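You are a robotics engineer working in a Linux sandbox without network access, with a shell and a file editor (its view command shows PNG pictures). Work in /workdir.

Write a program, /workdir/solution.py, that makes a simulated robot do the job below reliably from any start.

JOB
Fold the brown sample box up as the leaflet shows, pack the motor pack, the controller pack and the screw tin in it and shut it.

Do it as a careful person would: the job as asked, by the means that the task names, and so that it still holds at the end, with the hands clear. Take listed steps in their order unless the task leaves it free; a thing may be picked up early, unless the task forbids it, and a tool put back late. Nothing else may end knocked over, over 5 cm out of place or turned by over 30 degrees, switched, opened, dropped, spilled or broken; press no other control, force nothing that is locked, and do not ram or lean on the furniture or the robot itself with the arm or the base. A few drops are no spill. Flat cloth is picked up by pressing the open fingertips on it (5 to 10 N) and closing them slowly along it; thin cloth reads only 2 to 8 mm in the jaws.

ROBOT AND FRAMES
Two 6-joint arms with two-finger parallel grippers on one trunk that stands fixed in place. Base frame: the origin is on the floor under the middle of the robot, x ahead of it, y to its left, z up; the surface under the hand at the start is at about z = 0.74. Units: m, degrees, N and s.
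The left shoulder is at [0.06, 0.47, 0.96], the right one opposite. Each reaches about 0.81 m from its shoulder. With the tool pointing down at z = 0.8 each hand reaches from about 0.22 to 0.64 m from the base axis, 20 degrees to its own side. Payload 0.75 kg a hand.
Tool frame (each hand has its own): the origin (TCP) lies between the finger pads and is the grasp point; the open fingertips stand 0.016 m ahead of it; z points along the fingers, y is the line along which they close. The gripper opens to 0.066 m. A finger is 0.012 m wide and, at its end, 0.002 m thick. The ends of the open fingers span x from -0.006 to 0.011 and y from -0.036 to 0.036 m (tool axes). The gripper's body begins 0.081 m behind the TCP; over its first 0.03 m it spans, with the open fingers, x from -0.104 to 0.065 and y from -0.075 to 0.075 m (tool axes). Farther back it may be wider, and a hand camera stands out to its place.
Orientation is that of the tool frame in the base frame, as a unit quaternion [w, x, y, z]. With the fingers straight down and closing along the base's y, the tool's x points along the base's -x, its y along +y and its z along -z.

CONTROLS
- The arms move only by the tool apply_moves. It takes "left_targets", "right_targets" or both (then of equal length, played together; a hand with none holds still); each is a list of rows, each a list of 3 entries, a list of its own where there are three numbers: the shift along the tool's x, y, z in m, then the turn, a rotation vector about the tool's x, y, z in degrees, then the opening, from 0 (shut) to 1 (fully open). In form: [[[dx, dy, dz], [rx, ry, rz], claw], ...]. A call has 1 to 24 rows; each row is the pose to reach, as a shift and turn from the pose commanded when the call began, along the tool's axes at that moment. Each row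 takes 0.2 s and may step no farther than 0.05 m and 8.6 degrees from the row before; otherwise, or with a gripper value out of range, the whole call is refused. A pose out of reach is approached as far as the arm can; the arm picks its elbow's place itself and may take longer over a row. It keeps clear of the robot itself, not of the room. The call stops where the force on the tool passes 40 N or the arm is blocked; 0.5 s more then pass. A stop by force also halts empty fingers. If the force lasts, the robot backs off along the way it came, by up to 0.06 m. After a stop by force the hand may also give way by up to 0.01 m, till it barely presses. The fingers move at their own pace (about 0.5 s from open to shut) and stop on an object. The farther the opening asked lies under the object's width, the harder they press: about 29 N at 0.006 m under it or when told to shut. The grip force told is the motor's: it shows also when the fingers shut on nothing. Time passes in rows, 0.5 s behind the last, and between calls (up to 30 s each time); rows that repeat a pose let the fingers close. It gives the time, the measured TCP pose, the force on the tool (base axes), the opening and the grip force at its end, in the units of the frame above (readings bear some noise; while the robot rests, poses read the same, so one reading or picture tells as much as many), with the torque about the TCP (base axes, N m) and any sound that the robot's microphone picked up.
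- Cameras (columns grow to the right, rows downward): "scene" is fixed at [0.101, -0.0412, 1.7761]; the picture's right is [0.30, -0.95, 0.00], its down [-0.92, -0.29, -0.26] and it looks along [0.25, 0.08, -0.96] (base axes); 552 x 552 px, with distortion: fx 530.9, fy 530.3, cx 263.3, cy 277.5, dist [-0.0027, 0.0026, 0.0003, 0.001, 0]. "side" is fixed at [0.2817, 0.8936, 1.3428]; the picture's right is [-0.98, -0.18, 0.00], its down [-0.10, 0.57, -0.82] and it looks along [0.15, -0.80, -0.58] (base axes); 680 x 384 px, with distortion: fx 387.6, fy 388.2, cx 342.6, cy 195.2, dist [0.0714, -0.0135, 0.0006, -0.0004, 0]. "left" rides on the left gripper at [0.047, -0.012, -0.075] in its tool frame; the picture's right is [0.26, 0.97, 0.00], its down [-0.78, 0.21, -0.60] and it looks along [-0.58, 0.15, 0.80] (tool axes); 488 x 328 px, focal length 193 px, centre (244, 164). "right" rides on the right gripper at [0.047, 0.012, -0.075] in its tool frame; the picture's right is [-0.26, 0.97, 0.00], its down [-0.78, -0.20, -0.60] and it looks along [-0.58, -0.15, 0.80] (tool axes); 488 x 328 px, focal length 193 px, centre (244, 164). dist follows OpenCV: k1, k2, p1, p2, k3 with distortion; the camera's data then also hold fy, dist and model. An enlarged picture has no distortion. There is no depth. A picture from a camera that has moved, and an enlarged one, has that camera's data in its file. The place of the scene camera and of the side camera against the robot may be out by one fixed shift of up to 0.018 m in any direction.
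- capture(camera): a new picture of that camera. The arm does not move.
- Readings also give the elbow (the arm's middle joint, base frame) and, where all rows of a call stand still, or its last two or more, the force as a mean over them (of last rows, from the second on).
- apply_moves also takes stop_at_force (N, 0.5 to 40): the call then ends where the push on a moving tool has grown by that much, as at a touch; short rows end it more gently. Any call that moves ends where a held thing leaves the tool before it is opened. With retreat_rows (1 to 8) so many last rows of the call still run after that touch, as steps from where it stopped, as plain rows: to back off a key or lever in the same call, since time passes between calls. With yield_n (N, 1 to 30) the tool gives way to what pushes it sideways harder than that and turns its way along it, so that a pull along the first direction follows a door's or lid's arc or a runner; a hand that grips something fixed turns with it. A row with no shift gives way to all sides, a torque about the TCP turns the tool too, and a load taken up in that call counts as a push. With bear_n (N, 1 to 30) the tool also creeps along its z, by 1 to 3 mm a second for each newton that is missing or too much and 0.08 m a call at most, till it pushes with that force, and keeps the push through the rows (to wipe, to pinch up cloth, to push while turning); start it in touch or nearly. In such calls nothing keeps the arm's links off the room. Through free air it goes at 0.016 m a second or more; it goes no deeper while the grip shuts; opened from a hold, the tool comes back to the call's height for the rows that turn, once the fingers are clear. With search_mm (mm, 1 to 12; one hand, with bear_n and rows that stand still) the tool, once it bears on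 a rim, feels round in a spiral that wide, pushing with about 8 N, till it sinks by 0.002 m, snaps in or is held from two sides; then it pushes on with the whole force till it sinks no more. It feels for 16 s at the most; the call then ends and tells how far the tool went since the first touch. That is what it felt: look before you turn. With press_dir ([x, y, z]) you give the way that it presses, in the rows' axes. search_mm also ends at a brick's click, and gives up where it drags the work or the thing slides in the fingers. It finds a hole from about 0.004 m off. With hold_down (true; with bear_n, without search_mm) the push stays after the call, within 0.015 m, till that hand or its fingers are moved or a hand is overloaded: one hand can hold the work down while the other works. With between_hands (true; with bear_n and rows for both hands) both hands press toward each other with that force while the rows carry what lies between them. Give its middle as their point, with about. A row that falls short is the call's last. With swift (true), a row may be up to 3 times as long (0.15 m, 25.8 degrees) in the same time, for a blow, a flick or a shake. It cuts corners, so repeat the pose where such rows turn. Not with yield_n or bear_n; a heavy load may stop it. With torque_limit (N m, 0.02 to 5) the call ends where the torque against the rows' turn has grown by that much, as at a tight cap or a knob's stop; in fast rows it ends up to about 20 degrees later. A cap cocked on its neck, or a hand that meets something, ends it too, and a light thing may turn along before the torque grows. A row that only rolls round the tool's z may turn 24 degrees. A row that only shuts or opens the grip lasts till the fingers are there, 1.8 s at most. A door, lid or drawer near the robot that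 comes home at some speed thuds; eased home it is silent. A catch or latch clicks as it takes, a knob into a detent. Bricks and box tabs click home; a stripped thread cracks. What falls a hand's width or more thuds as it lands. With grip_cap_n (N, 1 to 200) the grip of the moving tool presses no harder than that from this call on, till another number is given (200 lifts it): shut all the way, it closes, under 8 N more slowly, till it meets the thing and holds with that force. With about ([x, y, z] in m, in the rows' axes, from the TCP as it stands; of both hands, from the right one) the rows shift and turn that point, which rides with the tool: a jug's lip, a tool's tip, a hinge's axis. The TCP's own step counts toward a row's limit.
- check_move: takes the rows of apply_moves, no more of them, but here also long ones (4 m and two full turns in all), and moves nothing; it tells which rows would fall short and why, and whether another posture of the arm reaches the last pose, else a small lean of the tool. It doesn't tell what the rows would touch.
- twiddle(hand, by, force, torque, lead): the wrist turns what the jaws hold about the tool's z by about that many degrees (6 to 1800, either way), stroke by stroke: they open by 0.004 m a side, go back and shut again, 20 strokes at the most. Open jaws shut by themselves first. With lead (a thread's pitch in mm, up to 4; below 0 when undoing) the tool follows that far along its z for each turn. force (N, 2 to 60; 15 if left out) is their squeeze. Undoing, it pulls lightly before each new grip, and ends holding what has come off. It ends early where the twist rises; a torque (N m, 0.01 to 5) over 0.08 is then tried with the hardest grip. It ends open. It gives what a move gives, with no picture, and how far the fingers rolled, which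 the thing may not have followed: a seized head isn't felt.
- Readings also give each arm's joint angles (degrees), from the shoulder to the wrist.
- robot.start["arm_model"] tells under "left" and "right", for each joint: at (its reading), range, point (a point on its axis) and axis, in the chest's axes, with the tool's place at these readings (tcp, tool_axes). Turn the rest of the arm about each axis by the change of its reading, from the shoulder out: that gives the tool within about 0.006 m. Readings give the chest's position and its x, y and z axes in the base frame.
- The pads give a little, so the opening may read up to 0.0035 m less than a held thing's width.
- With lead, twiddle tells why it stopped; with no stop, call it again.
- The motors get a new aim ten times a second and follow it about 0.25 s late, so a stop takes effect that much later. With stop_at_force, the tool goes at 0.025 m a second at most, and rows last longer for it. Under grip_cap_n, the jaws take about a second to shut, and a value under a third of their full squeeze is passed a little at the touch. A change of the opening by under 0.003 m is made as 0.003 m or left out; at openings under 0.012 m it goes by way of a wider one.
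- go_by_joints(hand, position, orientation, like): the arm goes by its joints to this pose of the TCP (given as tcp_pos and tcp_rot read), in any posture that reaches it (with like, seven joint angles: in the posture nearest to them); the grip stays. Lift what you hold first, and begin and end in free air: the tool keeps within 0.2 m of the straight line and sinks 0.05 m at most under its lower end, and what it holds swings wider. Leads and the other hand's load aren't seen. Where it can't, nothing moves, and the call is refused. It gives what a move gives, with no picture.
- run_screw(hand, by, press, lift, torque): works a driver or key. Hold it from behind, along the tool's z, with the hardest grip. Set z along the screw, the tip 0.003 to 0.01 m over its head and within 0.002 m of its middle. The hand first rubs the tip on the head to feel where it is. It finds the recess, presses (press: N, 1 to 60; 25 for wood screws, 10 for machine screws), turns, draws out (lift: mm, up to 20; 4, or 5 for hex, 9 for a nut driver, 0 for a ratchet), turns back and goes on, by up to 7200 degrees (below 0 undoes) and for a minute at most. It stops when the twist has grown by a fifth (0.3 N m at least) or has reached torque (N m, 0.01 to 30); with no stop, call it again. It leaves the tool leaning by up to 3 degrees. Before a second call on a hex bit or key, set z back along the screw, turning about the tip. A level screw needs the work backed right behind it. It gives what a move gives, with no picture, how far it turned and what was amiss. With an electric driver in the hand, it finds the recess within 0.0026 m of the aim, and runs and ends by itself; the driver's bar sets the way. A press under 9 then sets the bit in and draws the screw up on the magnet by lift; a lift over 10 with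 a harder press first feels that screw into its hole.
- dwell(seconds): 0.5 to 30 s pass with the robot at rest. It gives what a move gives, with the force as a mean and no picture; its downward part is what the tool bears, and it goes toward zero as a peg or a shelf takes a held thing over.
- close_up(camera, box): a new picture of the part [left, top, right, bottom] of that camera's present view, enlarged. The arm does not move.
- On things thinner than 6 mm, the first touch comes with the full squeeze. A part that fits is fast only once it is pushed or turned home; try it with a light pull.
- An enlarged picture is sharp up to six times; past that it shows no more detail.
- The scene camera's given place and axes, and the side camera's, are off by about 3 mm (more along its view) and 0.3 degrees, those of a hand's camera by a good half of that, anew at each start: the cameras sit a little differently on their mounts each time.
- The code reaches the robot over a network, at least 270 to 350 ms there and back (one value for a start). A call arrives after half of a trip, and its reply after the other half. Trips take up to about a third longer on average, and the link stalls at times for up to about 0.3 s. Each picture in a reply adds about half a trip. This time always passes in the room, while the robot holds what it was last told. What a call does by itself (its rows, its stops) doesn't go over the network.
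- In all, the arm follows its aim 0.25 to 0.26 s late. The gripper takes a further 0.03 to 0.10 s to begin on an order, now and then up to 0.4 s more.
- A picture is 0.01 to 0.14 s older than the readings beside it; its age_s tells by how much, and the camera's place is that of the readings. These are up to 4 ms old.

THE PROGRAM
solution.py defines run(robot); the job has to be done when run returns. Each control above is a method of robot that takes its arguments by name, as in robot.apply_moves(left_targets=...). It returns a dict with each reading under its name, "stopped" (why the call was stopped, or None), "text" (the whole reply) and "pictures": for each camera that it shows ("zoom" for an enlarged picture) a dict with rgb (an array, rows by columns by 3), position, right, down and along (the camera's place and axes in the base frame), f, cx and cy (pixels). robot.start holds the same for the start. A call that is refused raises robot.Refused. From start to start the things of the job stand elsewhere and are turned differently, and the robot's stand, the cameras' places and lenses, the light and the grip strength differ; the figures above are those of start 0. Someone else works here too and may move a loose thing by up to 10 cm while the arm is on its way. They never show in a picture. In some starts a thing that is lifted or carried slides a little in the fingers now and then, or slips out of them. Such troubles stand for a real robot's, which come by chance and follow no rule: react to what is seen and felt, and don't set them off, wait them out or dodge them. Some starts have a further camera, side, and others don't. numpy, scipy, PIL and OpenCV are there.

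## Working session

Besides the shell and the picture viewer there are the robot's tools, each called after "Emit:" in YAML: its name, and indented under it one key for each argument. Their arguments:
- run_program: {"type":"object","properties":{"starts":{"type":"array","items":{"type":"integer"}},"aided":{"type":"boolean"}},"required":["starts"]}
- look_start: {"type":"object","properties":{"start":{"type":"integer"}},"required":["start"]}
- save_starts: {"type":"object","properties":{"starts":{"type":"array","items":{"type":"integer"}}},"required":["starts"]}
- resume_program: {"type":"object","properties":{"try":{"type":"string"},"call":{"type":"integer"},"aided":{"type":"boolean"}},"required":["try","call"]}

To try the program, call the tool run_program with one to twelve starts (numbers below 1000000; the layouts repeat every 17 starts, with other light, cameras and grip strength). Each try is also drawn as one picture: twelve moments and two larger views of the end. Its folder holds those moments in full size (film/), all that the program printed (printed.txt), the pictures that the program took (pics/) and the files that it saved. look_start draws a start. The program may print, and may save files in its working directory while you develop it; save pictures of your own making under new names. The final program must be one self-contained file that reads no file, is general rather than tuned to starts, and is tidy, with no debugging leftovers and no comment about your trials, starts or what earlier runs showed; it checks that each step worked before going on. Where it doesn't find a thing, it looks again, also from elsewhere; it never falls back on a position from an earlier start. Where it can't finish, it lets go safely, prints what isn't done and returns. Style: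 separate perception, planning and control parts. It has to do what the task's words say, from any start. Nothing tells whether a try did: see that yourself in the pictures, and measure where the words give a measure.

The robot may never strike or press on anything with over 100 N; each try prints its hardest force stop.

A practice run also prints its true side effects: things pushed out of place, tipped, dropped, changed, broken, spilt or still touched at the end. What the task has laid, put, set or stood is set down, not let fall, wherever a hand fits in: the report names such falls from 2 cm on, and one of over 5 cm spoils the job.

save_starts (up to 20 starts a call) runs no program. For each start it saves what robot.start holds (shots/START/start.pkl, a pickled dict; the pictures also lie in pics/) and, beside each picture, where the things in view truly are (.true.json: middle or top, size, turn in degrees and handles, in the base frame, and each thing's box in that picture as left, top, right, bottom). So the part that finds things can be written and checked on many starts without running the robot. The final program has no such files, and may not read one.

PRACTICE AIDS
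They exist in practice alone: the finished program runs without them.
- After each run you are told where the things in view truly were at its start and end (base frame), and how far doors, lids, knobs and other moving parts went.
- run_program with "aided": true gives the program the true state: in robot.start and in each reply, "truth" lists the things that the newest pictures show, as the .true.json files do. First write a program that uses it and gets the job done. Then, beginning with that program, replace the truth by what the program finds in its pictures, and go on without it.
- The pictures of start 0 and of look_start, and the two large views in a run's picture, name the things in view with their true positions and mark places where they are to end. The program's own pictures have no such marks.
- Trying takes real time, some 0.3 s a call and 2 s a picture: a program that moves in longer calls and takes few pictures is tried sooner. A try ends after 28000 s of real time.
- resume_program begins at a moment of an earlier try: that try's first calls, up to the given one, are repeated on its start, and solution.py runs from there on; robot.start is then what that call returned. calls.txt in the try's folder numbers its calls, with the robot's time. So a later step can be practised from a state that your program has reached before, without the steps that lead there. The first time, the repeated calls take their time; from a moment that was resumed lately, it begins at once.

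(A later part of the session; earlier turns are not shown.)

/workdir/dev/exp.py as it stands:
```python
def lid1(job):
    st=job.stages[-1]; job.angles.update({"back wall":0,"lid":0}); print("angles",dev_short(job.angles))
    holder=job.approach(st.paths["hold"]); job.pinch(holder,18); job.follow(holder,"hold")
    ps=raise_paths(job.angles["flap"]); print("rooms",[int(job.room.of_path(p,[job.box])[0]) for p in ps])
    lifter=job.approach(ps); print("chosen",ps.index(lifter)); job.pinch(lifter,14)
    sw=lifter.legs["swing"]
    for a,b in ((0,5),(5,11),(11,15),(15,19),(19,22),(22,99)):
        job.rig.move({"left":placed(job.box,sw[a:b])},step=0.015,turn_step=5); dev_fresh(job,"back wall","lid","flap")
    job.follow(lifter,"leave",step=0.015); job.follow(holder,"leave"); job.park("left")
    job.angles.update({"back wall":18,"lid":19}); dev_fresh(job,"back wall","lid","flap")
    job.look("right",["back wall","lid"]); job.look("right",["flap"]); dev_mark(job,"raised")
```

```bash
cd /workdir; cat src/0_common.py; cat src/5_control.py
```

```text
"""Folds the flat sample box up, packs the three things into it and shuts it.

The file has five parts: geometry, perception, planning, control and the job.
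Lengths are in metres, angles in degrees and forces in newtons, unless a name
or a comment says otherwise.
"""
import re
from collections import namedtuple
from copy import copy
from itertools import product

import cv2
import numpy as np
from scipy.spatial import cKDTree
from scipy.spatial.transform import Rotation

# =============================================================================
# Geometry
# =============================================================================

MM = 0.001
TABLE = 0.74
UP = np.array([0.0, 0.0, 1.0])
HANDS = ("left", "right")


class Trouble(Exception):
    """A step cannot be done, or did not work."""


def vec(*values):
    return np.array(values, float)


def unit(v):
    return v / np.maximum(np.linalg.norm(v, axis=-1, keepdims=True), 1e-12)


def dot(a, b):
    return (a * b).sum(-1)


def sin(angle):
    return np.sin(np.radians(angle))


def cos(angle):
    return np.cos(np.radians(angle))


def atan(y, x):
    return np.degrees(np.arctan2(y, x))


def wrap(angle, period=360):
    return (angle + period / 2) % period - period / 2


def axis_turn(axis, angle):
    """Rotation matrices about a coordinate axis; the angle may be an array."""
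    i, j = (axis + 1) % 3, (axis + 2) % 3
    turn = np.zeros(np.shape(angle) + (3, 3))
    turn[..., axis, axis] = 1
    turn[..., i, i] = turn[..., j, j] = cos(angle)
    turn[..., j, i] = sin(angle)
    turn[..., i, j] = -sin(angle)
    return turn


def rot_x(angle):
    return axis_turn(0, angle)


def rot_y(angle):
    return axis_turn(1, angle)


def rot_z(angle):
    return axis_turn(2, angle)


def from_rotvec(rotvec):
    return Rotation.from_rotvec(np.radians(rotvec)).as_matrix()


def to_rotvec(matrix):
    return np.degrees(Rotation.from_matrix(matrix).as_rotvec())


def apply(matrices, vectors):
    return (matrices @ np.asarray(vectors)[..., None])[..., 0]


class Place(namedtuple("Place", "x y yaw")):
    """Where a thing lies on the table. Its own frame has z = 0 on the table."""

    @property
    def origin(self):
        return vec(self.x, self.y, TABLE)

    @property
    def turn(self):
        return rot_z(self.yaw)

    def to_base(self, points):
        return np.asarray(points, float) @ self.turn.T + self.origin

    def to_own(self, points):
        return (np.asarray(points, float) - self.origin) @ self.turn

    def toward(self, other, share):
        return Place(*(vec(*self) + share * (vec(*other) - vec(*self))))

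    def distance(self, other, arm=0.15):
        """How far a point `arm` away from the middle is moved, at the most."""
        turned = np.radians(abs(wrap(self.yaw - other.yaw)))
        return np.hypot(self.x - other.x, self.y - other.y) + arm * turned


# The box's frame has its origin under the middle of the base, y toward the lid
# and x toward the side that is far from the robot. Each panel hangs on its
# parent by a crease through `hinge`, from which it extends toward the azimuth
# `out`. Outlines are those of the flat blank; a fold angle of 0 is flat.
CARD = 0.003
Panel = namedtuple("Panel", "parent hinge out outline")


def blank_panels():
    def panel(parent, hinge, out, outline):
        outline = np.array(outline) / 1000
        hull = cv2.convexHull(outline.astype(np.float32), returnPoints=False)[:, 0]
        return Panel(parent, vec(*hinge, 1000 * CARD / 2) / 1000, out, outline[hull])

    def across(*half):
        return list(half) + [(-x, y) for x, y in half]

    panels = {
        "base": panel(None, (0, 0), 0, across((91.5, -76.5), (91.5, 76.5))),
        "front wall": panel("base", (0, -76.5), -90, across((93, -76.5), (93, -126))),
        "wall top": panel("front wall", (0, -126), -90, across((89, -126), (89, -133))),
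        "inner wall": panel("wall top", (0, -133), -90, across((89, -133), (86.3, -179))),
        "back wall": panel("base", (0, 76.5), 90, across((91, 76.5), (91, 125.7))),
        "lid": panel("back wall", (0, 125.7), 90, across((88, 125.7), (88, 268.4))),
        "flap": panel("lid", (0, 268.4), 90, across((82, 268.4), (71, 309))),
    }
    for side, sign, out in (("far", 1, 0), ("near", -1, 180)):
        for name, parent, hinge, way, outline in (
            ("side", "base", (91.5, 0), out,
             [(91.5, -73.5), (140.8, -73.5), (140.8, 73.5), (91.5, 73.5)]),
            ("front ear", side + " side", (116, -73.5), -90,
             [(94.3, -73.5), (94.3, -133), (129, -133), (139, -113.2), (139, -73.5)]),
            ("back ear", side + " side", (116, 73.5), 90,
             [(94.3, 73.5), (139, 73.5), (139, 109.5), (129, 129), (94.3, 129)]),
            ("wing", "lid", (88.5, 197), out,
             [(88, 131.6), (103, 139), (111, 148), (120, 161), (128, 176.5), (128, 246), (88, 262)]),
            ("tab", "inner wall", (50, -179), -90,
             [(33, -179), (35, -182.3), (66, -182.3), (68, -179)]),
        ):
            panels[f"{side} {name}"] = panel(parent, (sign * hinge[0], hinge[1]), way,
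                                             [(sign * x, y) for x, y in outline])
    return panels


PANELS = blank_panels()
SIDES = {"far": 1, "near": -1}


def crease_axis(panel):
    return vec(sin(panel.out), -cos(panel.out), 0)


def panel_frames(place, angles):
    """For each panel, the turn and shift that take flat points to the base frame."""
    frames = {}
    for name, panel in PANELS.items():
        turn, shift = frames[panel.parent] if panel.parent else (place.turn, place.origin)
        if angles.get(name):
            fold = from_rotvec(crease_axis(panel) * angles[name])
            turn, shift = turn @ fold, shift + turn @ (panel.hinge - fold @ panel.hinge)
        frames[name] = turn, shift
    return frames


def box_corners(place, angles):
    """The corners of all panels, in the base frame."""
    return np.vstack([np.c_[PANELS[name].outline, np.full(len(PANELS[name].outline), CARD / 2)]
                      @ turn.T + shift for name, (turn, shift) in panel_frames(place, angles).items()])


# Length (along the thing's own x), width, height, and the turn after which it looks the same.
Item = namedtuple("Item", "length width height period")
ITEMS = {
    "motor pack": Item(0.052, 0.052, 0.022, 90),
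    "controller pack": Item(0.072, 0.038, 0.020, 180),
    "screw tin": Item(0.042, 0.042, 0.020, 15),
}


def item_outline(name):
    item = ITEMS[name]
    if name == "screw tin":
        around = np.arange(0, 360, 22.5)
        return np.c_[cos(around), sin(around)] * item.width / 2
    return np.array([(1, 1), (-1, 1), (-1, -1), (1, -1)]) * vec(item.length, item.width) / 2


def item_radius(name):
    return np.linalg.norm(item_outline(name), axis=1).max()


# =============================================================================
# Control
# =============================================================================

PARKS = {"left": way((0.26, 0.6, 1.02), DOWN, FULL), "right": way((0.26, -0.5, 1.02), DOWN, FULL)}
NO_CAP = 200
Row = namedtuple("Row", "position turn joints sense way")


class Arm:
    """One arm: turns true poses and forces into the commands that its soft joints need."""

    STIFFNESS = np.radians([120, 220, 140, 80, 80, 20])
    FRICTION = vec(0.25, 0.15, 0.4, 0.1, 0.14, 0.3)
    FRICTION_PER_LOAD = vec(0, 0.055, 0, 0, 0, 0)
    DROOP_PER_LOAD = vec(0, 0.115, 0.115, 0, 0, 0)

    def __init__(self, start, hand):
        self.linkage = Linkage(start, hand)
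        self.misalignment = Misalignment(self.linkage)
        self.joints = self.linkage.from_readings(start[hand + "_joint angles"])
        self.sense = np.zeros(6)
        self.claw, self.push, self.at = FULL, np.zeros(3), TIP
        self.commanded = self.linkage.pose(self.joints)

    def aim(self):
        """The true pose that the arm was last sent to."""
        return Way(*self.linkage.pose(self.misalignment.true_joints(self.joints)), self.claw, self.push, self.at)

    def lead(self, joints, sense, push, at):
        """How far the command has to be ahead of the joints: for friction, weight and the push."""
        tcp, turn, points, axes = self.linkage.chain(joints)
        load = self.linkage.weight_torques(joints)
        levers = np.cross(axes, (tcp + apply(turn, at))[..., None, :] - points)
        return ((self.FRICTION + self.FRICTION_PER_LOAD * np.abs(load)) * sense
                - self.DROOP_PER_LOAD * load + apply(levers, push) / self.STIFFNESS)

    def rows(self, ways, step, turn_step):
        """Commands that lead through the ways in steps no longer than those given."""
        fine, last = [], self.aim()
        for goal in ways:
            turned = to_rotvec(last.turn.T @ goal.turn)
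            count = max(np.linalg.norm(goal.position - last.position) / step, np.linalg.norm(turned) / turn_step,
                        np.linalg.norm(goal.push - last.push) / 4, 1)
            for share in np.linspace(0, 1, int(np.ceil(count - 1e-3)) + 1)[1:]:
                fine.append(Way(last.position + share * (goal.position - last.position),
                                last.turn @ from_rotvec(share * turned), last.claw + share * (goal.claw - last.claw),
                                last.push + share * (goal.push - last.push), goal.at))
            last = goal
        positions, turns, _, pushes, ats = (np.array(column) for column in zip(*fine))
        true_joints, spare = self.linkage.solve(positions, turns)
        joints = self.misalignment.motor_joints(true_joints)
        moves = np.diff(np.vstack([self.joints, joints]), axis=0)
        if spare.min() < -3.9 or np.abs(moves).max() > 60:
            raise Trouble("a pose is out of the arm's reach")
        senses = [self.sense]
        for move in moves:
            senses.append(np.clip(senses[-1] + move / 0.08, -1, 1))
        senses = np.array(senses[1:])
        commands = self.linkage.pose(joints + self.lead(joints, senses, pushes, ats))
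        return self.within_limits([Row(*row) for row in zip(*commands, joints, senses, fine)])

    def within_limits(self, rows):
        result, (position, turn) = [], self.commanded
        for row in rows:
            shift, turned = row.position - position, to_rotvec(turn.T @ row.turn)
            count = int(max(np.linalg.norm(shift) / 0.0495, np.linalg.norm(turned) / 8.5)) + 1
            result += [row._replace(position=position + shift * k / count, turn=turn @ from_rotvec(turned * k / count))
                       for k in range(1, count + 1)]
            position, turn = row.position, row.turn
        return result

    def targets(self, rows):
        position, turn = self.commanded
        return [[((row.position - position) @ turn).tolist(), to_rotvec(turn.T @ row.turn).tolist(),
                 float(np.clip(row.way.claw / FULL, 0, 1))] for row in rows]

    def sent_to(self, row):
        self.commanded, self.joints, self.sense = (row.position, row.turn), row.joints, row.sense
        self.claw, self.push, self.at = row.way[2:]

    def halted_at(self, joints):
        """After a stop the robot holds the arm where it is, without any push."""
        self.joints, self.sense, self.push = joints, np.zeros(6), np.zeros(3)
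        self.commanded = self.linkage.pose(joints + self.lead(joints, self.sense, self.push, self.at))

    def rests_at(self, position, turn):
        """Corrects the belief about the command by where the free arm has come to rest."""
        lead = self.lead(self.joints, self.sense, self.push, self.at)
        expected, expected_turn = self.linkage.pose(self.linkage.solve(*self.commanded)[0] - lead)
        self.commanded = (self.commanded[0] + 0.8 * (position - expected),
                          from_rotvec(0.8 * to_rotvec(turn @ expected_turn.T)) @ self.commanded[1])


class Rig:
    """Both arms, and the calls to the robot."""

    def __init__(self, robot):
        self.robot, self.readings = robot, robot.start
        self.arms = {hand: Arm(robot.start, hand) for hand in HANDS}
        self.heard = ""

    def call(self, name, **arguments):
        try:
            reply = getattr(self.robot, name)(**arguments)
        except self.robot.Refused as refusal:
            raise Trouble(f"the robot refused a call: {refusal}") from None
        if "left_tcp_pos" in reply:
            self.readings = reply
        self.heard += "".join(line for line in reply["text"].splitlines() if line.startswith("heard"))
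        dev_call(self, name, reply)  # DEV
        return reply

    def read_pose(self, hand):
        w, x, y, z = self.readings[hand + "_tcp_rot"]
        return vec(*self.readings[hand + "_tcp_pos"]), Rotation.from_quat([x, y, z, w]).as_matrix()

    def read_joints(self, hand):
        return self.arms[hand].linkage.from_readings(self.readings[hand + "_joint angles"])

    def opening(self, hand):
        return self.readings[hand + "_opening"]

    def true_point(self, hand, at):
        """Where a point of the tool truly is."""
        arm, joints, (position, turn) = self.arms[hand], self.read_joints(hand), self.read_pose(hand)
        read, read_turn = arm.linkage.pose(joints)
        true, true_turn = arm.linkage.pose(arm.misalignment.true_joints(joints))
        return position + true - read + true_turn @ read_turn.T @ turn @ at

    def borne(self, hand):
        """How hard the hand presses down, by the robot's rough reading."""
        return self.readings[hand + "_wrist_force"][2]

    def lag(self, hand):
        """From where the hand was sent to where it is."""
        aim = self.arms[hand].aim()
        return self.true_point(hand, aim.at) - aim.position - aim.turn @ aim.at

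    def move(self, legs, step=0.025, turn_step=6, hold=0, cap=None, carrying=False):
        """Moves one hand or both along ways. Returns False if what is carried gets away.

        The robot also stops when card springs out of the jaws; the move then goes on.
        """
        rows = {hand: self.arms[hand].rows(ways, step, turn_step) for hand, ways in legs.items()}
        count = max(map(len, rows.values())) + hold
        rows = {hand: own + own[-1:] * (count - len(own)) for hand, own in rows.items()}
        options = {"grip_cap_n": cap} if cap else {}
        for first in range(0, count, 24):
            parts = {hand: own[first:first + 24] for hand, own in rows.items()}
            targets = {hand + "_targets": self.arms[hand].targets(part) for hand, part in parts.items()}
            stopped = self.call("apply_moves", **targets, **options)["stopped"]
            told_row = re.search(r"row (\d+)", stopped or "")
            reached = int(told_row.group(1)) if told_row else 24
            for hand, part in parts.items():
                self.arms[hand].sent_to(part[:reached][-1])
            dev_moved(self, parts, stopped)  # DEV
            if stopped:
                rest = {hand: [arm.aim()] for hand, arm in self.arms.items() if arm.push.any()}
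                rest |= {hand: [row.way for row in own[min(first + reached, count - 1):]] for hand, own in rows.items()}
                for hand, arm in self.arms.items():
                    arm.halted_at(self.read_joints(hand))
                if "held thing" not in stopped:
                    raise Trouble(f"a move was {stopped}")
                return not carrying and self.move(rest, step, turn_step)
        return True

    def settle(self, hand):
        self.arms[hand].rests_at(*self.read_pose(hand))

    def jump(self, hand, goal):
        """Goes by the joints, after which the arm's posture and command are known for sure."""
        arm = self.arms[hand]
        joints = arm.misalignment.motor_joints(arm.linkage.solve(goal.position, goal.turn)[0])
        position, turn = arm.linkage.pose(joints)
        x, y, z, w = Rotation.from_matrix(turn).as_quat().tolist()
        self.call("go_by_joints", hand=hand, position=position.tolist(), orientation=[w, x, y, z],
                  like=arm.linkage.to_readings(joints))
        arm.sent_to(Row(position, turn, joints, np.zeros(6), raised(goal, 0, claw=arm.claw)))

    def travel(self, hand, goal, clearance):
        """Goes through free air to above the goal, and down to it."""
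        arm = self.arms[hand]
        start, above = (raised(w, max(0, TABLE + 0.1 - w.position[2])) for w in (arm.aim(), goal))
        route = plan_route(arm.linkage, start, above, clearance)
        self.move({hand: route}, step=0.045, turn_step=8, cap=NO_CAP)
        if np.abs(self.read_joints(hand) - arm.joints).max() > 20:
            self.jump(hand, above)
        self.settle(hand)
        if above.position[2] > goal.position[2] + 0.002:
            self.move({hand: [goal]})
            self.settle(hand)

    def withdraw(self, hand):
        """Lets go of whatever the hand bears on or holds, and lifts it clear."""
        aim = self.arms[hand].aim()
        if aim.position[2] < TABLE + 0.2:
            loose = raised(aim, 0, claw=min(FULL, self.opening(hand) + 0.016))
            self.move({hand: [loose] * 3 + [raised(loose, max(0.04, TABLE + 0.11 - aim.position[2]))]}, step=0.015)


class Eyes:
    """Takes pictures and gives them their cameras' true places."""

    def __init__(self, rig):
        self.rig = rig
        self.scene_data = rig.robot.start["pictures"]["scene"]
        self.scene_error = np.zeros(6)
        self.whites = {}

    def take(self, camera, box=None):
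        if box is None:
            data = self.rig.call("capture", camera=camera)["pictures"][camera]
        else:
            data = self.rig.call("close_up", camera=camera, box=box)["pictures"]["zoom"]
        return Picture(data, self.whites.get(camera))

    def scene(self):
        picture = self.take("scene")
        self.whites.setdefault("scene", picture.white)
        return picture.moved(self.scene_error)

    def close_up(self, points, margin=0.03):
        """The part of the scene camera's view that holds the points."""
        whole = Picture(self.scene_data, np.ones(3)).moved(self.scene_error)
        pixels, border = whole.project(points), margin / whole.pixel_size(points).mean()
        half = min(np.ptp(pixels, axis=0).max() / 2 + border, whole.size.min() / 2)
        middle = np.clip((pixels.min(0) + pixels.max(0)) / 2, half, whole.size - half)
        return self.take("scene", np.r_[middle - half, middle + half].tolist()).moved(self.scene_error)

    def from_hand(self, hand):
        picture = self.take(hand)
        error = self.rig.arms[hand].misalignment.camera_error(self.rig.read_joints(hand), picture.position)
        return picture.moved(error)


class Folder:
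    """Folds up a panel that lies on the table, with one hand astride its crease."""

    def __init__(self, job, path):
        self.job, self.rig, self.path, self.hand = job, job.rig, path, path.hand
        self.foot = self.roll = 0

    def move(self, ways, **options):
        return self.rig.move({self.hand: placed(self.job.box, ways)}, **options)

    def way(self, roll, gap, **more):
        return self.path.way(self.foot, roll, gap, **more)

    def inset_for(self, angle):
        """How far inside the crease to stand, so that the outer finger just clears the panel."""
        if angle < 6:
            return self.path.first_inset
        return min(0.026, FULL - self.path.length * cos(angle) - 0.006)

    def true_foot(self):
        point = self.rig.true_point(self.hand, fingertip(-self.path.flip, self.rig.opening(self.hand)))
        return ((self.job.box.to_own(point) - self.path.hinge) @ self.path.frame)[0]

    def hover(self, angle):
        self.foot = -self.inset_for(angle)
        self.job.travel(self.hand, placed(self.job.box, [self.way(0, FULL, lift=0.008)])[0])

    def stand(self, inset, roll, force):
        """Sets the fingertips down. Returns the push at which they bear with about that force."""
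        self.foot, self.roll = -inset, roll
        self.move([self.way(roll, FULL, lift=0.005)], step=0.012)
        self.move([self.way(roll, FULL), self.way(roll, FULL, press=14)], step=0.004)
        press = np.clip(14 + (force - self.rig.borne(self.hand)) / 1.3, 12, 27)
        self.move([self.way(roll, FULL, press=press)])
        return press

    def release(self):
        """Opens and rolls back, with the inner fingertip staying on its spot."""
        gap, before = self.rig.opening(self.hand), self.true_foot()
        count = max(3, int((FULL - gap) / 0.0045))
        self.move([self.way(self.roll, gap, press=9)]
                  + [self.way(self.roll * (1 - k / count), min(FULL, gap + max(0.004, (FULL - gap) * (k + 1) / count)),
                              press=9) for k in range(count)] + [self.way(0, FULL, press=9)], turn_step=6.5)
        self.foot += self.true_foot() - before
        self.move([self.way(0, FULL), self.way(0, FULL, lift=0.004)], step=0.004)

    def lift(self):
        """Pinches the flat panel by its edge and rolls it up. Returns the angle to expect."""
        inset, length = self.path.first_inset, self.path.length
        press = self.stand(inset, -2, 29)
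        claw = inset + length - 0.014
        self.move([self.way(-2, inset + length - 0.001, claw=claw, press=press)], hold=5, cap=8)
        gap = self.rig.opening(self.hand)
        arc = self.path.lift_arc(gap + 0.0005 - length) if gap > claw + 0.003 else []
        if arc:
            self.move([self.way(roll, gap, claw=claw, press=press) for roll in (-2.7, -3.3, -3.3)]
                      + [self.way(roll, width, claw=claw, press=press, pull=6)
                         for roll, width, _ in [(-3.1, gap, 0)] + arc], turn_step=3.2)
            self.roll, self.foot = arc[-1][0], self.true_foot()
        held = bool(arc) and self.rig.opening(self.hand) > claw + 0.002
        self.release()
        return springs_back_to(arc[-1][2]) if held else 0

    def turn(self, angle, goal):
        """Bends the raised panel on toward the goal. Returns the angle to expect."""
        inset = self.inset_for(max(angle, 6))
        press = self.stand(inset, 0, 26)
        arc = self.path.turn_arc(inset, angle)
        self.roll, gap, reached = arc[-1]
        steep = reached - self.roll >= 50
        claw = gap - (0.003 if steep else 0.009)
        self.move([self.way(roll, width, claw=claw, press=press, pull=pull)
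                   for roll, width, pull in [(0, arc[0][1], 0)] * 4 + [(*point[:2], 3) for point in arc]],
                  turn_step=4, cap=6)
        if steep:
            arc, reached = self.path.overfold_arc(inset, reached, self.roll, claw, goal)
            self.roll = arc[-1][0]
            self.move([self.way(roll, width, claw=arc[-1][1] - 0.003 if k >= len(arc) - 2 else width,
                                press=press, pull=3) for k, (roll, width) in enumerate(arc)],
                      turn_step=5, hold=4, cap=16)
        self.release()
        return springs_back_to(reached)

    def flatten(self):
        """Lays a standing panel right over, so that it springs back to the upright only."""
        press = self.stand(self.path.length + 0.01, 22, 26)
        self.move([self.way(22, gap, press=press, pull=3) for gap in np.linspace(0.0625, 0.028, 9)]
                  + [self.way(roll, 0.028, press=press) for roll in np.linspace(22, 5, 6)], hold=2, cap=20)
        self.move([self.way(22, 0.028, press=9)], turn_step=5)
        self.move([self.way(22, gap, press=9) for gap in np.linspace(0.033, FULL, 7)]
                  + [self.way(22, FULL), self.way(22, FULL, lift=0.004)])
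        return 93
```

```bash
cd /workdir; python3 dev/lid.py 065 3,10,2 2>&1 | cut -c1-210 | head -90; cat dev/lid.py
```

```text
== 3
 => 13 15 56 t0
 [1.3 -5.6] -0.0 tilt 0 205/211 [('BW', 18, 13.4), ('lid', 11, 14.9)]
431 up l [2 3 1] F [-2 4 2] => 63 30 56 95 t0
433 wall l [3 2 1] F [-3 6 3] | r [1 1 -1] F [-3 -3 1] => 91 30 56 95 t0
435 wings l [2 2 2] F [-3 7 2] | r [1 2 -1] F [-3 -5 1] => 91 63 56 95 t0
437 slack l [2 3 2] F [4 -2 -1] | r [2 2 -1] F [-2 -3 1] => 91 62 56 95 t0
439 over r [0 1 -2] F [-1 -1 -2] => 91 61 56 95 t0
 [1.8 -5. ] -0.3 tilt 0 89/94 [('BW', 88, 90.6), ('lid', 66, 61.0)]
442 meet l [0 0 3] F [3 -3 -1] | r [0 -1 -1] F [-3 -3 3] => 90 64 81 95 t0
443 bend l [0 0 3] F [0 4 -1] | r [-1 7 6] F [-4 -5 2] => 90 61 134 95 t0
 [1.8 -4.4] -0.2 tilt 0 65/65 [('lid', 62, 60.3), ('flap', 98, 135.6)]
446 enter l [-2 -5 5] F [-3 3 1] | r [-2 1 -4] F [0 1 2] => 89 82 123 95 t0
447 lid, attempt 1: a move was stopped in row 10 (right hand): the force on the tool passe
== 10
 => 18 12 57 t0
 [7.8 0.9] -0.2 tilt 0 139/144 [('BW', 9, 18.0), ('lid', 27, 12.2)]
447 up l [3 4 0] F [-2 4 2] => 62 24 57 96 t0
449 wall l [1 0 1] F [-3 5 3] | r [3 1 0] F [-1 -3 0] => 91 26 57 96 t0
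451 wings l [4 1 2] F [-3 5 3] | r [2 1 0] F [-2 -3 1] => 91 61 57 96 t0
453 slack l [3 2 1] F [3 -3 1] | r [3 1 0] F [1 0 2] => 90 59 57 96 t0
455 over r [1 -1 -1] F [-1 0 -3] => 91 58 57 96 t0
 [9.3 0.9] -0.5 tilt 0 81/83 [('BW', 91, 90.6), ('lid', 60, 58.4)]
458 meet l [-1 -1 0] F [-2 1 2] | r [1 -1 -1] F [-3 -3 2] => 90 64 78 96 t0
459 bend l [0 -2 1] F [0 6 3] | r [2 5 8] F [-5 -6 1] => 88 64 127 96 t0
 [9. 0.7] 0.2 tilt 0 98/102 [('lid', 63, 63.5), ('flap', 98, 128.1)]
462 enter l [-1 -4 2] F [-2 3 2] | r [0 0 -2] F [0 -1 6] => 88 84 106 96 t0
464 home l [-2 -1 0] F [-4 4 0] | r [-1 14 21] F [-4 -2 30] WT=95 IW=85 FBE=90 NBE=89 => 87 87 105 96 t0
466 leave l [3 3 0] F [4 -4 -3] => 87 87 105 96 t0
468 leave r [0 -2 -1] F [0 0 -2] => 87 84 92 96 t0
 [7.8 6.7] 0.2 tilt 0 251/290 [('BW', 95, 86.7), ('lid', 77, 84.4)]
== 2
 => 13 16 56 t0
 [4.3 -0.2] 0.1 tilt 0 188/192 [('BW', 21, 13.3), ('lid', 7, 15.8)]
456 up l [3 1 0] F [-3 4 2] => 62 32 56 94 t0
458 wall l [2 0 2] F [-3 6 4] | r [2 2 0] F [-2 -4 2] => 91 30 56 94 t0
460 wings l [3 0 3] F [-3 5 2] | r [2 2 0] F [-1 -3 0] => 91 64 56 94 t0
462 slack l [2 0 2] F [4 -4 -1] | r [2 2 -1] F [-1 -1 2] => 91 62 56 94 t0
464 over r [0 0 -1] F [0 0 -2] => 91 62 56 94 t0
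 [8.1 1.3] 0.5 tilt 0 75/87 [('BW', 88, 90.6), ('lid', 66, 61.4)]
467 meet l [-2 -4 5] F [1 -1 0] | r [1 0 -1] F [-2 -4 2] => 89 64 81 94 t0
468 bend l [-2 -4 5] F [1 2 1] | r [0 6 7] F [-3 -6 1] => 90 60 134 94 t0
 [4.2 -0.6] -0.3 tilt 0 51/55 [('lid', 61, 59.5), ('flap', 98, 134.4)]
471 enter l [-5 -6 1] F [-4 4 2] | r [-1 0 -4] F [0 0 3] => 88 82 110 94 t0
472 home l [-2 -3 -1] F [-2 4 1] | r [-2 0 -2] F [0 0 2] => 89 92 88 94 t0
473 leave l [0 -2 2] F [4 -4 -2] => 88 94 86 94 t0
475 leave r [0 0 -1] F [-1 0 -2] NBE=90 => 88 94 86 94 t0
 [3.8 0.2] -0.0 tilt 0 94/126 [('BW', 88, 87.6), ('lid', 92, 93.9)]
import sys,glob,re
run=sys.argv[1]; att=int(sys.argv[3]) if len(sys.argv)>3 else 1
for s in sys.argv[2].split(','):
    print('==',s); a=1; on=False; last=''
    for l in open(glob.glob(f'/workdir/runs/{run}*_start{s}/log.txt')[0]):
        if ' STAGE ' in l: on='STAGE lid' in l
        if not on: continue
        if 'attempt' in l:
            if a==att: print(l.strip()[:90])
            a+=1
        if a!=att: continue
        l=re.sub(r'\s+',' ',re.sub(r'hand \[[^\]]*\]','',l.rstrip())).replace('[ ','[')
        if re.match(r"\d+ shut/",l): last=re.sub(r' (op [\d.]+/\d+)| (BW|lid|flap|nw_)=\d+|lag |shut/','',l)
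        elif ' TRUE ' in l:
            print(last[:100],'=>',*[round(float(v)) for v in re.findall(r"', (-?[\d.]+),",l)],'t'+l.split('tilt ')[1]); last=''
        elif 'LOOK' in l and "('" in l: print(l.split(' vs true')[1].replace('back wall','BW'))
```

```bash
cd /workdir; grep -n -B12 -A4 "attempt" runs/065_start2/log.txt | cut -c1-230 | head -60; grep -n -B12 -A4 "attempt" runs/065_start4/log.txt | cut -c1-230 | head -60; cat dev/devblock.py
```

```text
57-74 fold_up/lift l lag [ 1 -1  0] F [ 7 -5 17] op 56.6/9 
58-75 fold_up/lift l lag [-3  2  1] F [ 8 -6 23] op 53.0/8 FS=36
59-76 fold_up/lift l lag [-3  2  1] F [ 9 -4 21] op 50.7/6 FS=49
60-77 lift/release l lag [0 2 0] F [-5  4 17] op 65.9/0 FS=22
61-78 lift/release l lag [ 0  1 -1] F [ 4 -3 -2] op 65.9/0 
62-80 LOOK [ 0.384  0.134 -8.839] vs true [ 5.8 -0.2] 0.2 tilt 0 255/257 hand [ 0.4 -0.2  0.2 -0.6 -0.4  1.9] [('far side', 16, 22.3)]
63-81 turn/stand l lag [ 2  1 -1] F [ 4 -6 -1] op 65.9/0 
64-82 turn/stand l lag [1 1 0] F [ 2 -1 22] op 65.9/0 
65-83 turn/stand l lag [1 2 0] F [ 3 -1 26] op 65.9/0 
66-84 fold_up/turn l lag [-2  4 -2] F [-2  0  5] op 42.9/1 FS=64 STOP stopped in row 18 (left hand): the held thing left the tool; the commanded pose is now the measured one
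67-85 fold_up/turn l lag [-2  4 -2] F [-1  3 26] op 43.3/2 FS=63
68-86 turn/release l lag [1 2 1] F [ 2 -2  4] op 65.9/0 FS=33 STOP stopped in row 14 (left hand): the force on the tool passed its limit at 40 N (the readings are from after the stop); the commanded pose is now the measured one
69:86 far side, attempt 1: a move was stopped in row 14 (left hand): the force on the tool passed its limit at 40 N (the readings are from after the stop); the commanded pose is now the measured one
70-87 clear_hands/withdraw l lag [-2  1 -2] F [ 1  0 -2] op 65.9/0 
71-88 travel/travel l lag [-1 -1 -1] F [-1 -2 -3] op 65.9/0 
72-89 LOOK [ 0.373  0.137 -8.562] vs true [ 5.4 -0.7] 0.4 tilt 0 286/286 hand [] [('far side', 9, 32.8)]
73-90 travel/travel l lag [-1  1  0] F [-6  4  0] op 65.9/0 
107-119 pinch/grip l lag [2 0 2] F [ 4 -1 -2] op 12.0/0 
108-120 pinch/shut l lag [ 1 -2  2] F [ 5 -2  0] op 2.3/15 FS=90
109-121 make_room/move_box l lag [2 0 1] F [-4  3  5] op 2.3/15 
110-122 make_room/move_box l lag [2 0 1] F [-4  4  1] op 2.3/14 
111-123 move_box/leave l lag [ 1 -4 -1] F [-1  1 -2] op 30.2/0 FS=76
112-125 LOOK [  0.382   0.26  -24.111] vs true [5.1 2.6] -0.1 tilt 0 323/339 hand [-0.8  0.2 -0.2 -0.5  0.1  2.9] []
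113-126 travel/travel l lag [ 0 -3 -1] F [ 3 -2 -1] op 51.1/0 
114-127 travel/travel l lag [ 0 -2 -1] F [ 3 -1 -2] op 64.2/0 
115-128 travel/travel l lag [-2 -1  3] F [ 0 -1  1] op 64.2/0 
116-130 LOOK [  0.382   0.26  -24.112] vs true [5.2 2.5] -0.1 tilt 0 430/434 hand [-0.  -0.2 -0.6 -1.1  4.5 -0.1] []
117-131 lift/stand l lag [-1 -1 -1] F [ 1 -1  2] op 64.2/0 
118-132 lift/stand l lag [-1  0  1] F [ 0 -1  0] op 65.9/0  STOP stopped in row 6 (left hand): the force on the tool passed its limit at 42 N (the readings are from after the stop); the commanded pose is now the measured one
119:132 near side, attempt 1: a move was stopped in row 6 (left hand): the force on the tool passed its limit at 42 N (the readings are from after the stop); the commanded pose is now the measured one
120-133 clear_hands/withdraw l lag [-1 -1 -2] F [ 0  0 -3] op 65.9/0 
121-134 travel/travel l lag [-1  0 -1] F [-1 -2 -2] op 65.9/0 
122-135 LOOK [  0.383   0.259 -24.157] vs true [4.6 2.4] -0.2 tilt 0 271/275 hand [] [('near side', -2, 0.0)]
123-136 travel/travel l lag [0 1 1] F [-2  1  1] op 65.9/0 

# ---- development block (stripped from the final program)
import pickle as _pk, time as _tm, traceback as _tb, sys as _sys
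DEVCFG = {}
D = dict(n=0, truth={}, pics=0, looks=[], t0=_tm.time(), job=None)
TRUE_NAMES = {n: n.replace("far", "right").replace("near", "left").replace(" wing", " lid wing").replace("flap", "lid flap") for n in PANELS}
_log = open("log.txt", "w")
np.set_printoptions(precision=4, suppress=True, linewidth=220)
_print = print
def print(*a):
    dev_note(*a)
    if not str(a[0]).startswith(("calib", "items")): _print(*[str(x)[:150] for x in a])
def dev_note(*a):
    _print(D["n"], *[round(float(x), 4) if isinstance(x, (float, np.floating)) else x for x in a], file=_log, flush=True)
def dev_take(reply):
    for t in reply.get("truth") or []:
        D["truth"][t["name"].replace("brown sample box", "").strip() or "box"] = dict(t, n=D["n"])
def dev_call(rig, name, reply):
    D["n"] += 1; dev_take(reply)
    if name in ("capture", "close_up"): D["pics"] += 1
def dev_true():
    return {n: D["truth"][t]["now"] for n, t in TRUE_NAMES.items() if t in D["truth"] and "now" in D["truth"][t]}
def dev_short(a, ref=None):
    nm = lambda k: {"lid": "lid", "flap": "flap", "far wing": "fw_", "near wing": "nw_"}.get(k) or "".join(w[0] for w in k.split()).upper()
    return " ".join(f"{nm(k)}={v:.0f}" for k, v in a.items() if (abs(v) > .9 if ref is None else abs(v - ref.get(k, 0)) > 1.5))
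def dev_moved(rig, parts, stopped):
    f = _sys._getframe(2); names = []
    while f and len(names) < 2:
        if f.f_code.co_name not in ("move", "follow", "together"): names.append(f.f_code.co_name)
        elif f.f_code.co_name == "follow": names.append("+".join(f.f_locals["legs"]))
        elif f.f_code.co_name == "together": names.append(str(f.f_locals["names"][0] or f.f_locals["names"][1]))
        f = f.f_back
    a = dev_true(); b = D["truth"].get("box", {})
    s = " | ".join(f"{h[0]} lag {(rig.lag(h) * 1000).round().astype(int)} F {np.round(rig.readings[h + '_wrist_force']).astype(int)} op {rig.opening(h) * 1000:.1f}/{rig.readings[h + '_grasp_force']:.0f}" for h in parts)
    heard = [l for l in rig.readings["text"].splitlines() if "heard" in l]
    dev_note("/".join(names[::-1]), s, dev_short(a, D.get("shown", {})), *heard, *(["STOP " + stopped] if stopped else []))
    D["shown"] = {k: (v if abs(v - D.get("shown", {}).get(k, 0)) > 1.5 else D.get("shown", {}).get(k, 0)) for k, v in a.items()}
def dev_angles(job, angles):
    D["prior"] = (tuple(job.box), dict(angles))
def dev_abort(name):
    import os
    if int(os.getcwd().rsplit("_start", 1)[1].split("_")[0]) in DEVCFG.get(name, ()) and not D.get(name):
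        D[name] = 1; raise Trouble("dev abort " + name)
def dev_stand(job):
    import os
    name = DEVCFG.get("stand", {}).get(int(os.getcwd().rsplit("_start", 1)[1].split("_")[0]))
    if not name or D.get("stood"): return
    D["stood"] = 1; it = ITEMS[name]; pl = job.items[name]; best = (-99,)
    for a, b in ((42, -42), (-42, 42)):
        def at(t, z, claw): return way((0, 0, z), rot_y(t) @ DOWN, claw, at=TIP - (0, 0, 0.005))
        z0, z1 = it.height / 2 + 0.001, it.length / 2 + 0.002
        path = Path("right", hover=[at(a, 0.06, FULL)], grip=[at(a, z0, FULL)], shut=[at(a, z0, 0)], turn=[at(a, z1 + 0.012, 0)] + [at(t, z1 + 0.012, 0) for t in np.linspace(a, b, 8)] + [at(b, z1, 0)], leave=[at(b, z1, FULL)] * 4 + [at(b, 0.09, FULL)])
        for spin in range(0, 360, it.period):
            p = pl._replace(yaw=pl.yaw + spin); r = job.item_planner.clear_of(path, p, job.obstacles(name))[0]
            if r > best[0]: best = (r, path, p)
    r, path, p = best; dev_note("STAND room", r)
    if r < 0: return
    job.travel("right", placed(p, path.legs["hover"])[0])
    for leg in ("grip", "shut", "turn", "leave"): job.rig.move({"right": placed(p, path.legs[leg])}, step=0.008, hold=3, cap=14)
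    job.park("right"); job.find_items([name]); dev_note("STOOD", D["truth"].get(name))
def dev_try(f):
    try: f()
    except Trouble as t: dev_note("DEVTRY", t)
def dev_looked(job, views, fit, creases):
    b = D["truth"].get("box"); e = ""
    if b: e = f"vs true {((np.array(fit.place[:2]) - b['centre'][:2]) * 1000).round(1)} {fit.place.yaw - b['yaw']:.1f} tilt {b.get('tilt')}"
    dev_note("LOOK", np.round(fit.place, 3), e, f"{fit.matched}/{fit.expected}", "hand", (fit.errors[1:] * 1000).round(1).ravel(), [(c, round(job.angles[c]), dev_true().get(c)) for c in creases])
    D["looks"].append(dict(n=D["n"], pics=D["pics"], stage=job.done, cams=[(v[0].position, v[0].axes, v[0].white, v[0].focal, v[0].centre) for v in views], prior=D["prior"], creases=list(creases), true=dev_true(), age={n: D["n"] - D["truth"][t]["n"] for n, t in TRUE_NAMES.items() if t in D["truth"]}, box=b, place=tuple(fit.place),
                           hands={h: tuple(job.rig.arms[h].aim()[:3]) for h in HANDS}, joints={h: job.rig.read_joints(h) for h in HANDS}, items={k: tuple(v) for k, v in job.items.items()}))
    _pk.dump(D["looks"], open("looks.pkl", "wb"))
def dev_items(job):
    dev_note("ITEMS", [(n[:3], np.round(p, 3), ((np.array(p[:2]) - D["truth"][n]["centre"][:2]) * 1000).round() if n in D["truth"] else None) for n, p in job.items.items()])
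class _P(_pk.Pickler):
    def reducer_override(self, o):
        if isinstance(o, type) and globals().get(o.__name__) is o and o.__name__ not in ("cKDTree", "Rotation"): return eval, (f"__import__('builtins')._DEVG['{o.__name__}']",)
        return NotImplemented
def dev_checkpoint(job):
    dev_note("STAGE", job.stages[job.done].name, "clock", job.rig.readings["clock"], "real", round(_tm.time() - D["t0"]), "cpu", round(_tm.process_time()))
    keep = dict(arms=job.rig.arms, err=job.eyes.scene_error, whites=job.eyes.whites, scene=job.eyes.scene_data, readings={k: v for k, v in job.rig.readings.items() if k != "pictures"}, table=job.room.table, leaflet=job.room.leaflet,
                own={k: v for k, v in vars(job).items() if k not in ("rig", "eyes", "stages", "room", "box_planner", "item_planner")}, truth=D["truth"], n=D["n"])
    _P(open(f"check{job.done}.pkl", "wb")).dump(keep)
    if job.done >= DEVCFG.get("until", 99): raise Trouble("dev stop")
def dev_mark(job, name):
    dev_note("MARK", name)
    _P(open(f"mark_{name}.pkl", "wb")).dump(dict(arms=job.rig.arms, readings={k: v for k, v in job.rig.readings.items() if k != "pictures"},
        own={k: v for k, v in vars(job).items() if k not in ("rig", "eyes", "stages", "room", "box_planner", "item_planner")}, truth=D["truth"], n=D["n"]))
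def dev_start(job, robot):
    import builtins; builtins._DEVG = globals()
    dev_take(robot.start)
    if "resume" in DEVCFG:
        import os, glob
        st = os.getcwd().rsplit("_start", 1)[1].split("_")[0]
        k = _pk.load(open(glob.glob("/workdir/runs/%03d*_start%s/check%d.pkl" % (DEVCFG["resume"][0], st, DEVCFG["resume"][1]))[0], "rb"))
        job.rig.arms, job.eyes.scene_error, job.eyes.whites, job.eyes.scene_data = k["arms"], k["err"], k["whites"], k["scene"]
        job.rig.readings = k["readings"]; vars(job).update(k["own"]); D["truth"] = k["truth"]; D["n"] = k["n"]
        job.room = Room({h: a.linkage for h, a in job.rig.arms.items()}, k["table"], k["leaflet"])
        job.box_planner, job.item_planner = BoxPlanner(job.room, job.stages), ItemPlanner(job.room)
    if "at" in DEVCFG:
        k = _pk.load(open(DEVCFG["at"], "rb")); job.rig.arms = k["arms"]; job.rig.readings = k["readings"]; vars(job).update(k["own"]); D["truth"] = k["truth"]; D["n"] = k["n"]
    if "exp" in DEVCFG:
        exec(open("/workdir/dev/exp.py").read(), globals()); globals()[DEVCFG["exp"]](job); job.done = 99
    return job
def dev_fresh(job, *names):
    for n in names:
        if D["truth"].get(TRUE_NAMES[n], {}).get("n") != D["n"]:
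            a = job.angles | dev_true(); m = BoxModel(job.box, a); c = m.panel_corners()[m.NAMES.index(n)].mean(0)
            job.eyes.close_up(c[None], 0.03)
    dev_note("TRUE", [(n, dev_true().get(n), D["n"] - D["truth"].get(TRUE_NAMES[n], {}).get("n", 0)) for n in names], "tilt", D["truth"]["box"].get("tilt"))
    return dev_true()
def dev_end(job):
    print("END", job.done, dev_short(dev_true()), f"clock {job.rig.readings['clock']:.0f} real {_tm.time() - D['t0']:.0f} cpu {_tm.process_time():.0f}")
_run = run
def run(robot):
    if "resume" in DEVCFG:
        robot.start = dict(_pk.load(open("/workdir/shots/0/start.pkl", "rb")), **{k: v for k, v in robot.start.items() if k != "pictures"})
    try: _run(robot)
    except Exception:
        dev_note(_tb.format_exc()); _print(_tb.format_exc()[-400:])
```

```bash
cd /workdir; sed -n 123,140p runs/065_start4/log.txt | cut -c1-200; for d in runs/06[45]_start*; do echo -n "$d: "; grep -E "/stand" $d/log.txt | sed -E 's/.*F \[ *(-?[0-9]+) +(-?[0-9]+) +(-?[0-9]+)\].*/\3/' | awk '{a[NR]=$1} END{for(i=2;i<=NR;i+=3) printf "%s>%s ", a[i], a[i+1]; print ""}'; done
```

```text
136 travel/travel l lag [0 1 1] F [-2  1  1] op 65.9/0 
137 travel/travel l lag [ 1 -1  0] F [1 0 0] op 65.9/0 
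139 LOOK [  0.383   0.259 -24.134] vs true [4.7 2.3] -0.1 tilt 0 429/433 hand [ 0.2 -0.9 -1.1  0.2  2.9  1.9] []
140 lift/stand l lag [ 1 -1 -1] F [ 1 -1  1] op 65.9/0 
141 lift/stand l lag [ 0 -1  1] F [-1 -3 21] op 65.9/0 
142 lift/stand l lag [ 0 -1  1] F [-2 -2 33] op 65.9/0 
143 fold_up/lift l lag [0 0 1] F [-4  0 26] op 60.2/5 
144 fold_up/lift l lag [0 0 0] F [-13   6  30] op 54.3/6 NS=35
145 fold_up/lift l lag [1 0 0] F [-13   7  32] op 52.2/7 NS=52
146 lift/release l lag [-1  0  1] F [-2  0 13] op 65.5/0 NS=24
147 lift/release l lag [ 0 -1  0] F [ 2 -3 -3] op 65.9/0 
149 LOOK [  0.385   0.258 -24.513] vs true [5.  2.1] 0.5 tilt 0 320/325 hand [ 0.4 -0.  -0.6 -1.6  4.7 -0.1] [('near side', 22, 23.9)]
150 turn/stand l lag [1 1 0] F [-3  1  1] op 65.9/0 
151 turn/stand l lag [2 1 1] F [-3  2 22] op 65.5/0 
152 turn/stand l lag [2 1 1] F [-3  1 27] op 65.5/0 
153 fold_up/turn l lag [ 4  0 -1] F [-5  5 26] op 44.8/4 NS=84
154 turn/release l lag [1 2 1] F [ 2 -2  8] op 65.9/0 NS=42
155 turn/release l lag [ 1  1 -1] F [ 2 -2 -3] op 65.9/0 
runs/064_start0: 18>26 21>26 20>28 21>30 20>24 20>23 20>27 18>29 19>26 18>24 21>30 23>26 21>26 23>28 22>28 
runs/064_start1: 19>29 22>24 20>26 23>29 20>26 20>28 22>24 19>30 20>24 20>26 20>26 19>27 21>26 20>24 19>28 18>25 
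runs/064_start12: 19>26 20>23 22>25 22>24 21>30 20>25 21>29 20>28 18>28 18>29 18>26 20>28 22>26 22>28 21>26 18>24 18>27 20>24 
runs/064_start13: 20>27 20>23 22>26 19>28 17>21 19>24 22>24 19>30 22>24 20>25 18>26 19>25 16>25 20>27 20>26 
runs/064_start14: 16>29 19>26 19>26 15>27 13>26 12>28 16>27 18>26 14>26 16>24 17>29 19>24 19>23 20>22 19>25 
runs/064_start15: 19>28 21>25 20>28 22>29 20>25 20>25 23>27 18>31 21>23 18>25 21>26 22>26 22>24 22>31 23>23 
runs/064_start16: 25>27 26>26 26>26 24>32 26>26 24>27 17>29 17>18 1>15 4>15 4>22 1>15 18>12 2>18 2>19 22>24 18>23 20>29 22>26 24>23 27>31 24>27 
runs/064_start3: 22>26 21>25 22>23 24>26 18>27 20>30 24>27 21>32 22>27 21>24 20>27 20>30 21>27 23>30 22>25 
runs/064_start4: 24>25 24>29 24>26 21>26 26>27 16>21 21>28 26>30 22>30 20>25 17>25 21>28 20>25 22>22 23>27 20>27 
runs/064_start6: 19>29 22>22 21>26 19>31 20>22 21>23 18>28 24>24 20>24 18>25 20>28 22>27 23>21 21>27 20>25 
runs/064_start7: 19>31 23>27 23>27 25>25 23>24 16>28 24>22 18>27 24>27 
runs/064_start9: 18>23 21>25 23>24 20>26 16>24 18>32 22>33 17>28 17>27 18>25 18>27 21>24 21>23 18>29 18>24 
runs/065_start1: 18>27 21>26 19>29 18>28 18>26 21>23 22>27 23>28 22>23 20>25 18>30 22>22 23>24 18>26 18>25 18>27 
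runs/065_start10: 18>29 22>25 21>26 20>28 20>26 20>26 22>28 21>28 18>24 18>25 19>27 22>25 25>23 21>27 19>26 24>24 
runs/065_start11: 18>25 19>25 20>26 20>31 15>27 16>25 21>25 21>27 17>26 17>25 20>26 19>24 21>26 18>28 16>26 16>23 
runs/065_start12: 20>29 20>24 19>29 19>29 23>22 19>25 21>24 19>29 21>29 20>25 20>25 20>28 23>24 22>27 23>24 20>28 19>24 
runs/065_start13: 22>26 22>22 22>23 28>30 19>25 22>25 23>26 21>26 18>27 15>24 16>28 18>28 19>23 17>27 19>21 19>22 
runs/065_start16: 24>27 24>26 25>26 24>32 27>25 25>26 16>32 26>25 14>30 13>26 20>28 23>25 22>25 22>29 22>26 24>26 
runs/065_start2: 20>26 22>26 21>28 22>26 27>28 21>27 24>27 19>28 26>27 24>23 20>26 19>29 22>23 24>25 22>31 21>26 20>29 
runs/065_start3: 22>26 22>23 23>26 22>27 22>25 19>29 27>26 24>29 23>28 21>24 20>30 22>26 22>26 21>29 22>27 20>25 
runs/065_start4: 21>26 23>26 25>27 0>1 33>1 27>1 27>1 30>1 29>2 28>0 25>1 27>-2 28>-3 26>2 27>1 26>-2 26> 
runs/065_start5: 20>26 20>25 23>26 19>26 22>27 20>24 18>30 18>29 17>25 16>25 18>27 18>28 18>25 19>22 16>24 19>27 
runs/065_start8: 24>28 22>28 25>25 28>23 25>31 22>25 20>25 22>29 24>26 22>26 22>26 22>30 23>27 24>24 24>30 23>28 24>25 
runs/065_start9: 21>27 23>24 22>25 19>28 16>28 18>27 26>29 19>26 14>22 17>24 20>28 22>25 20>25 21>26 17>23 16>25 
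```

```bash
cd /workdir; grep -h "attempt\|Stopped" runs/06[2345]_start*/log.txt | sed -E 's/^[0-9]+ //; s/row [0-9]+/row N/; s/at [0-9]+ N.*//' | sort | uniq -c | sort -rn | head -40
```

```text
     10 Stopped: 4 attempts have failed. Not done: lid.
      9 Stopped: 4 attempts have failed. Not done: front wall, ears tucked, near wing, far wing, flap, packing, lid.
      7 lid, attempt 4: the box is not to be seen as it should be
      7 lid, attempt 3: the box is not to be seen as it should be
      6 lid, attempt 2: the box is not to be seen as it should be
      5 front wall, attempt 4: the finger is caught on the front wall
      5 front wall, attempt 3: the finger is caught on the front wall
      5 front wall, attempt 2: the finger is caught on the front wall
      5 front wall, attempt 1: the tabs have not clicked into their slots
      4 lid, attempt 1: the lid is not down with its flap inside
      4 front wall, attempt 1: dev abort roll
      4 Stopped: 4 attempts have failed. Not done: packing, lid.
      3 packing, attempt 4: not all the things are in the box
      3 packing, attempt 3: not all the things are in the box
      3 packing, attempt 2: not all the things are in the box
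      3 packing, attempt 1: not all the things are in the box
      3 lid, attempt 1: dev abort flap
      3 front wall, attempt 4: the tabs have not clicked into their slots
      3 front wall, attempt 2: the tabs have not clicked into their slots
      2 near side, attempt 1: a move was stopped in row N (left hand): the force on the tool passed its limit 
      2 lid, attempt 1: the lid has not come over
      2 lid, attempt 1: the box is not to be seen as it should be
      2 lid, attempt 1: a move was stopped in row N (right hand): the force on the tool passed its limit 
      2 front wall, attempt 3: the tabs have not clicked into their slots
      2 far side, attempt 1: a move was stopped in row N (left hand): the force on the tool passed its limit 
      1 packing, attempt 4: the controller pack cannot be found
      1 packing, attempt 3: the controller pack cannot be found
      1 packing, attempt 2: the controller pack cannot be found
      1 packing, attempt 1: the controller pack cannot be found
      1 near wing, attempt 1: the near wing does not stay upright
      1 lid, attempt 4: the lid is not down with its flap inside
      1 lid, attempt 4: the lid has not come over
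      1 lid, attempt 4: a move was stopped in row N (left hand): the force on the tool passed its limit 
      1 lid, attempt 3: the lid is not down with its flap inside
      1 lid, attempt 3: the lid has not come over
      1 lid, attempt 3: a move was stopped in row N (left hand): the force on the tool passed its limit 
      1 lid, attempt 2: the lid is not down with its flap inside
      1 lid, attempt 2: the lid has not come over
      1 lid, attempt 2: the lid does not stay down
      1 lid, attempt 2: a move was stopped in row N (left hand): the force on the tool passed its limit 
```

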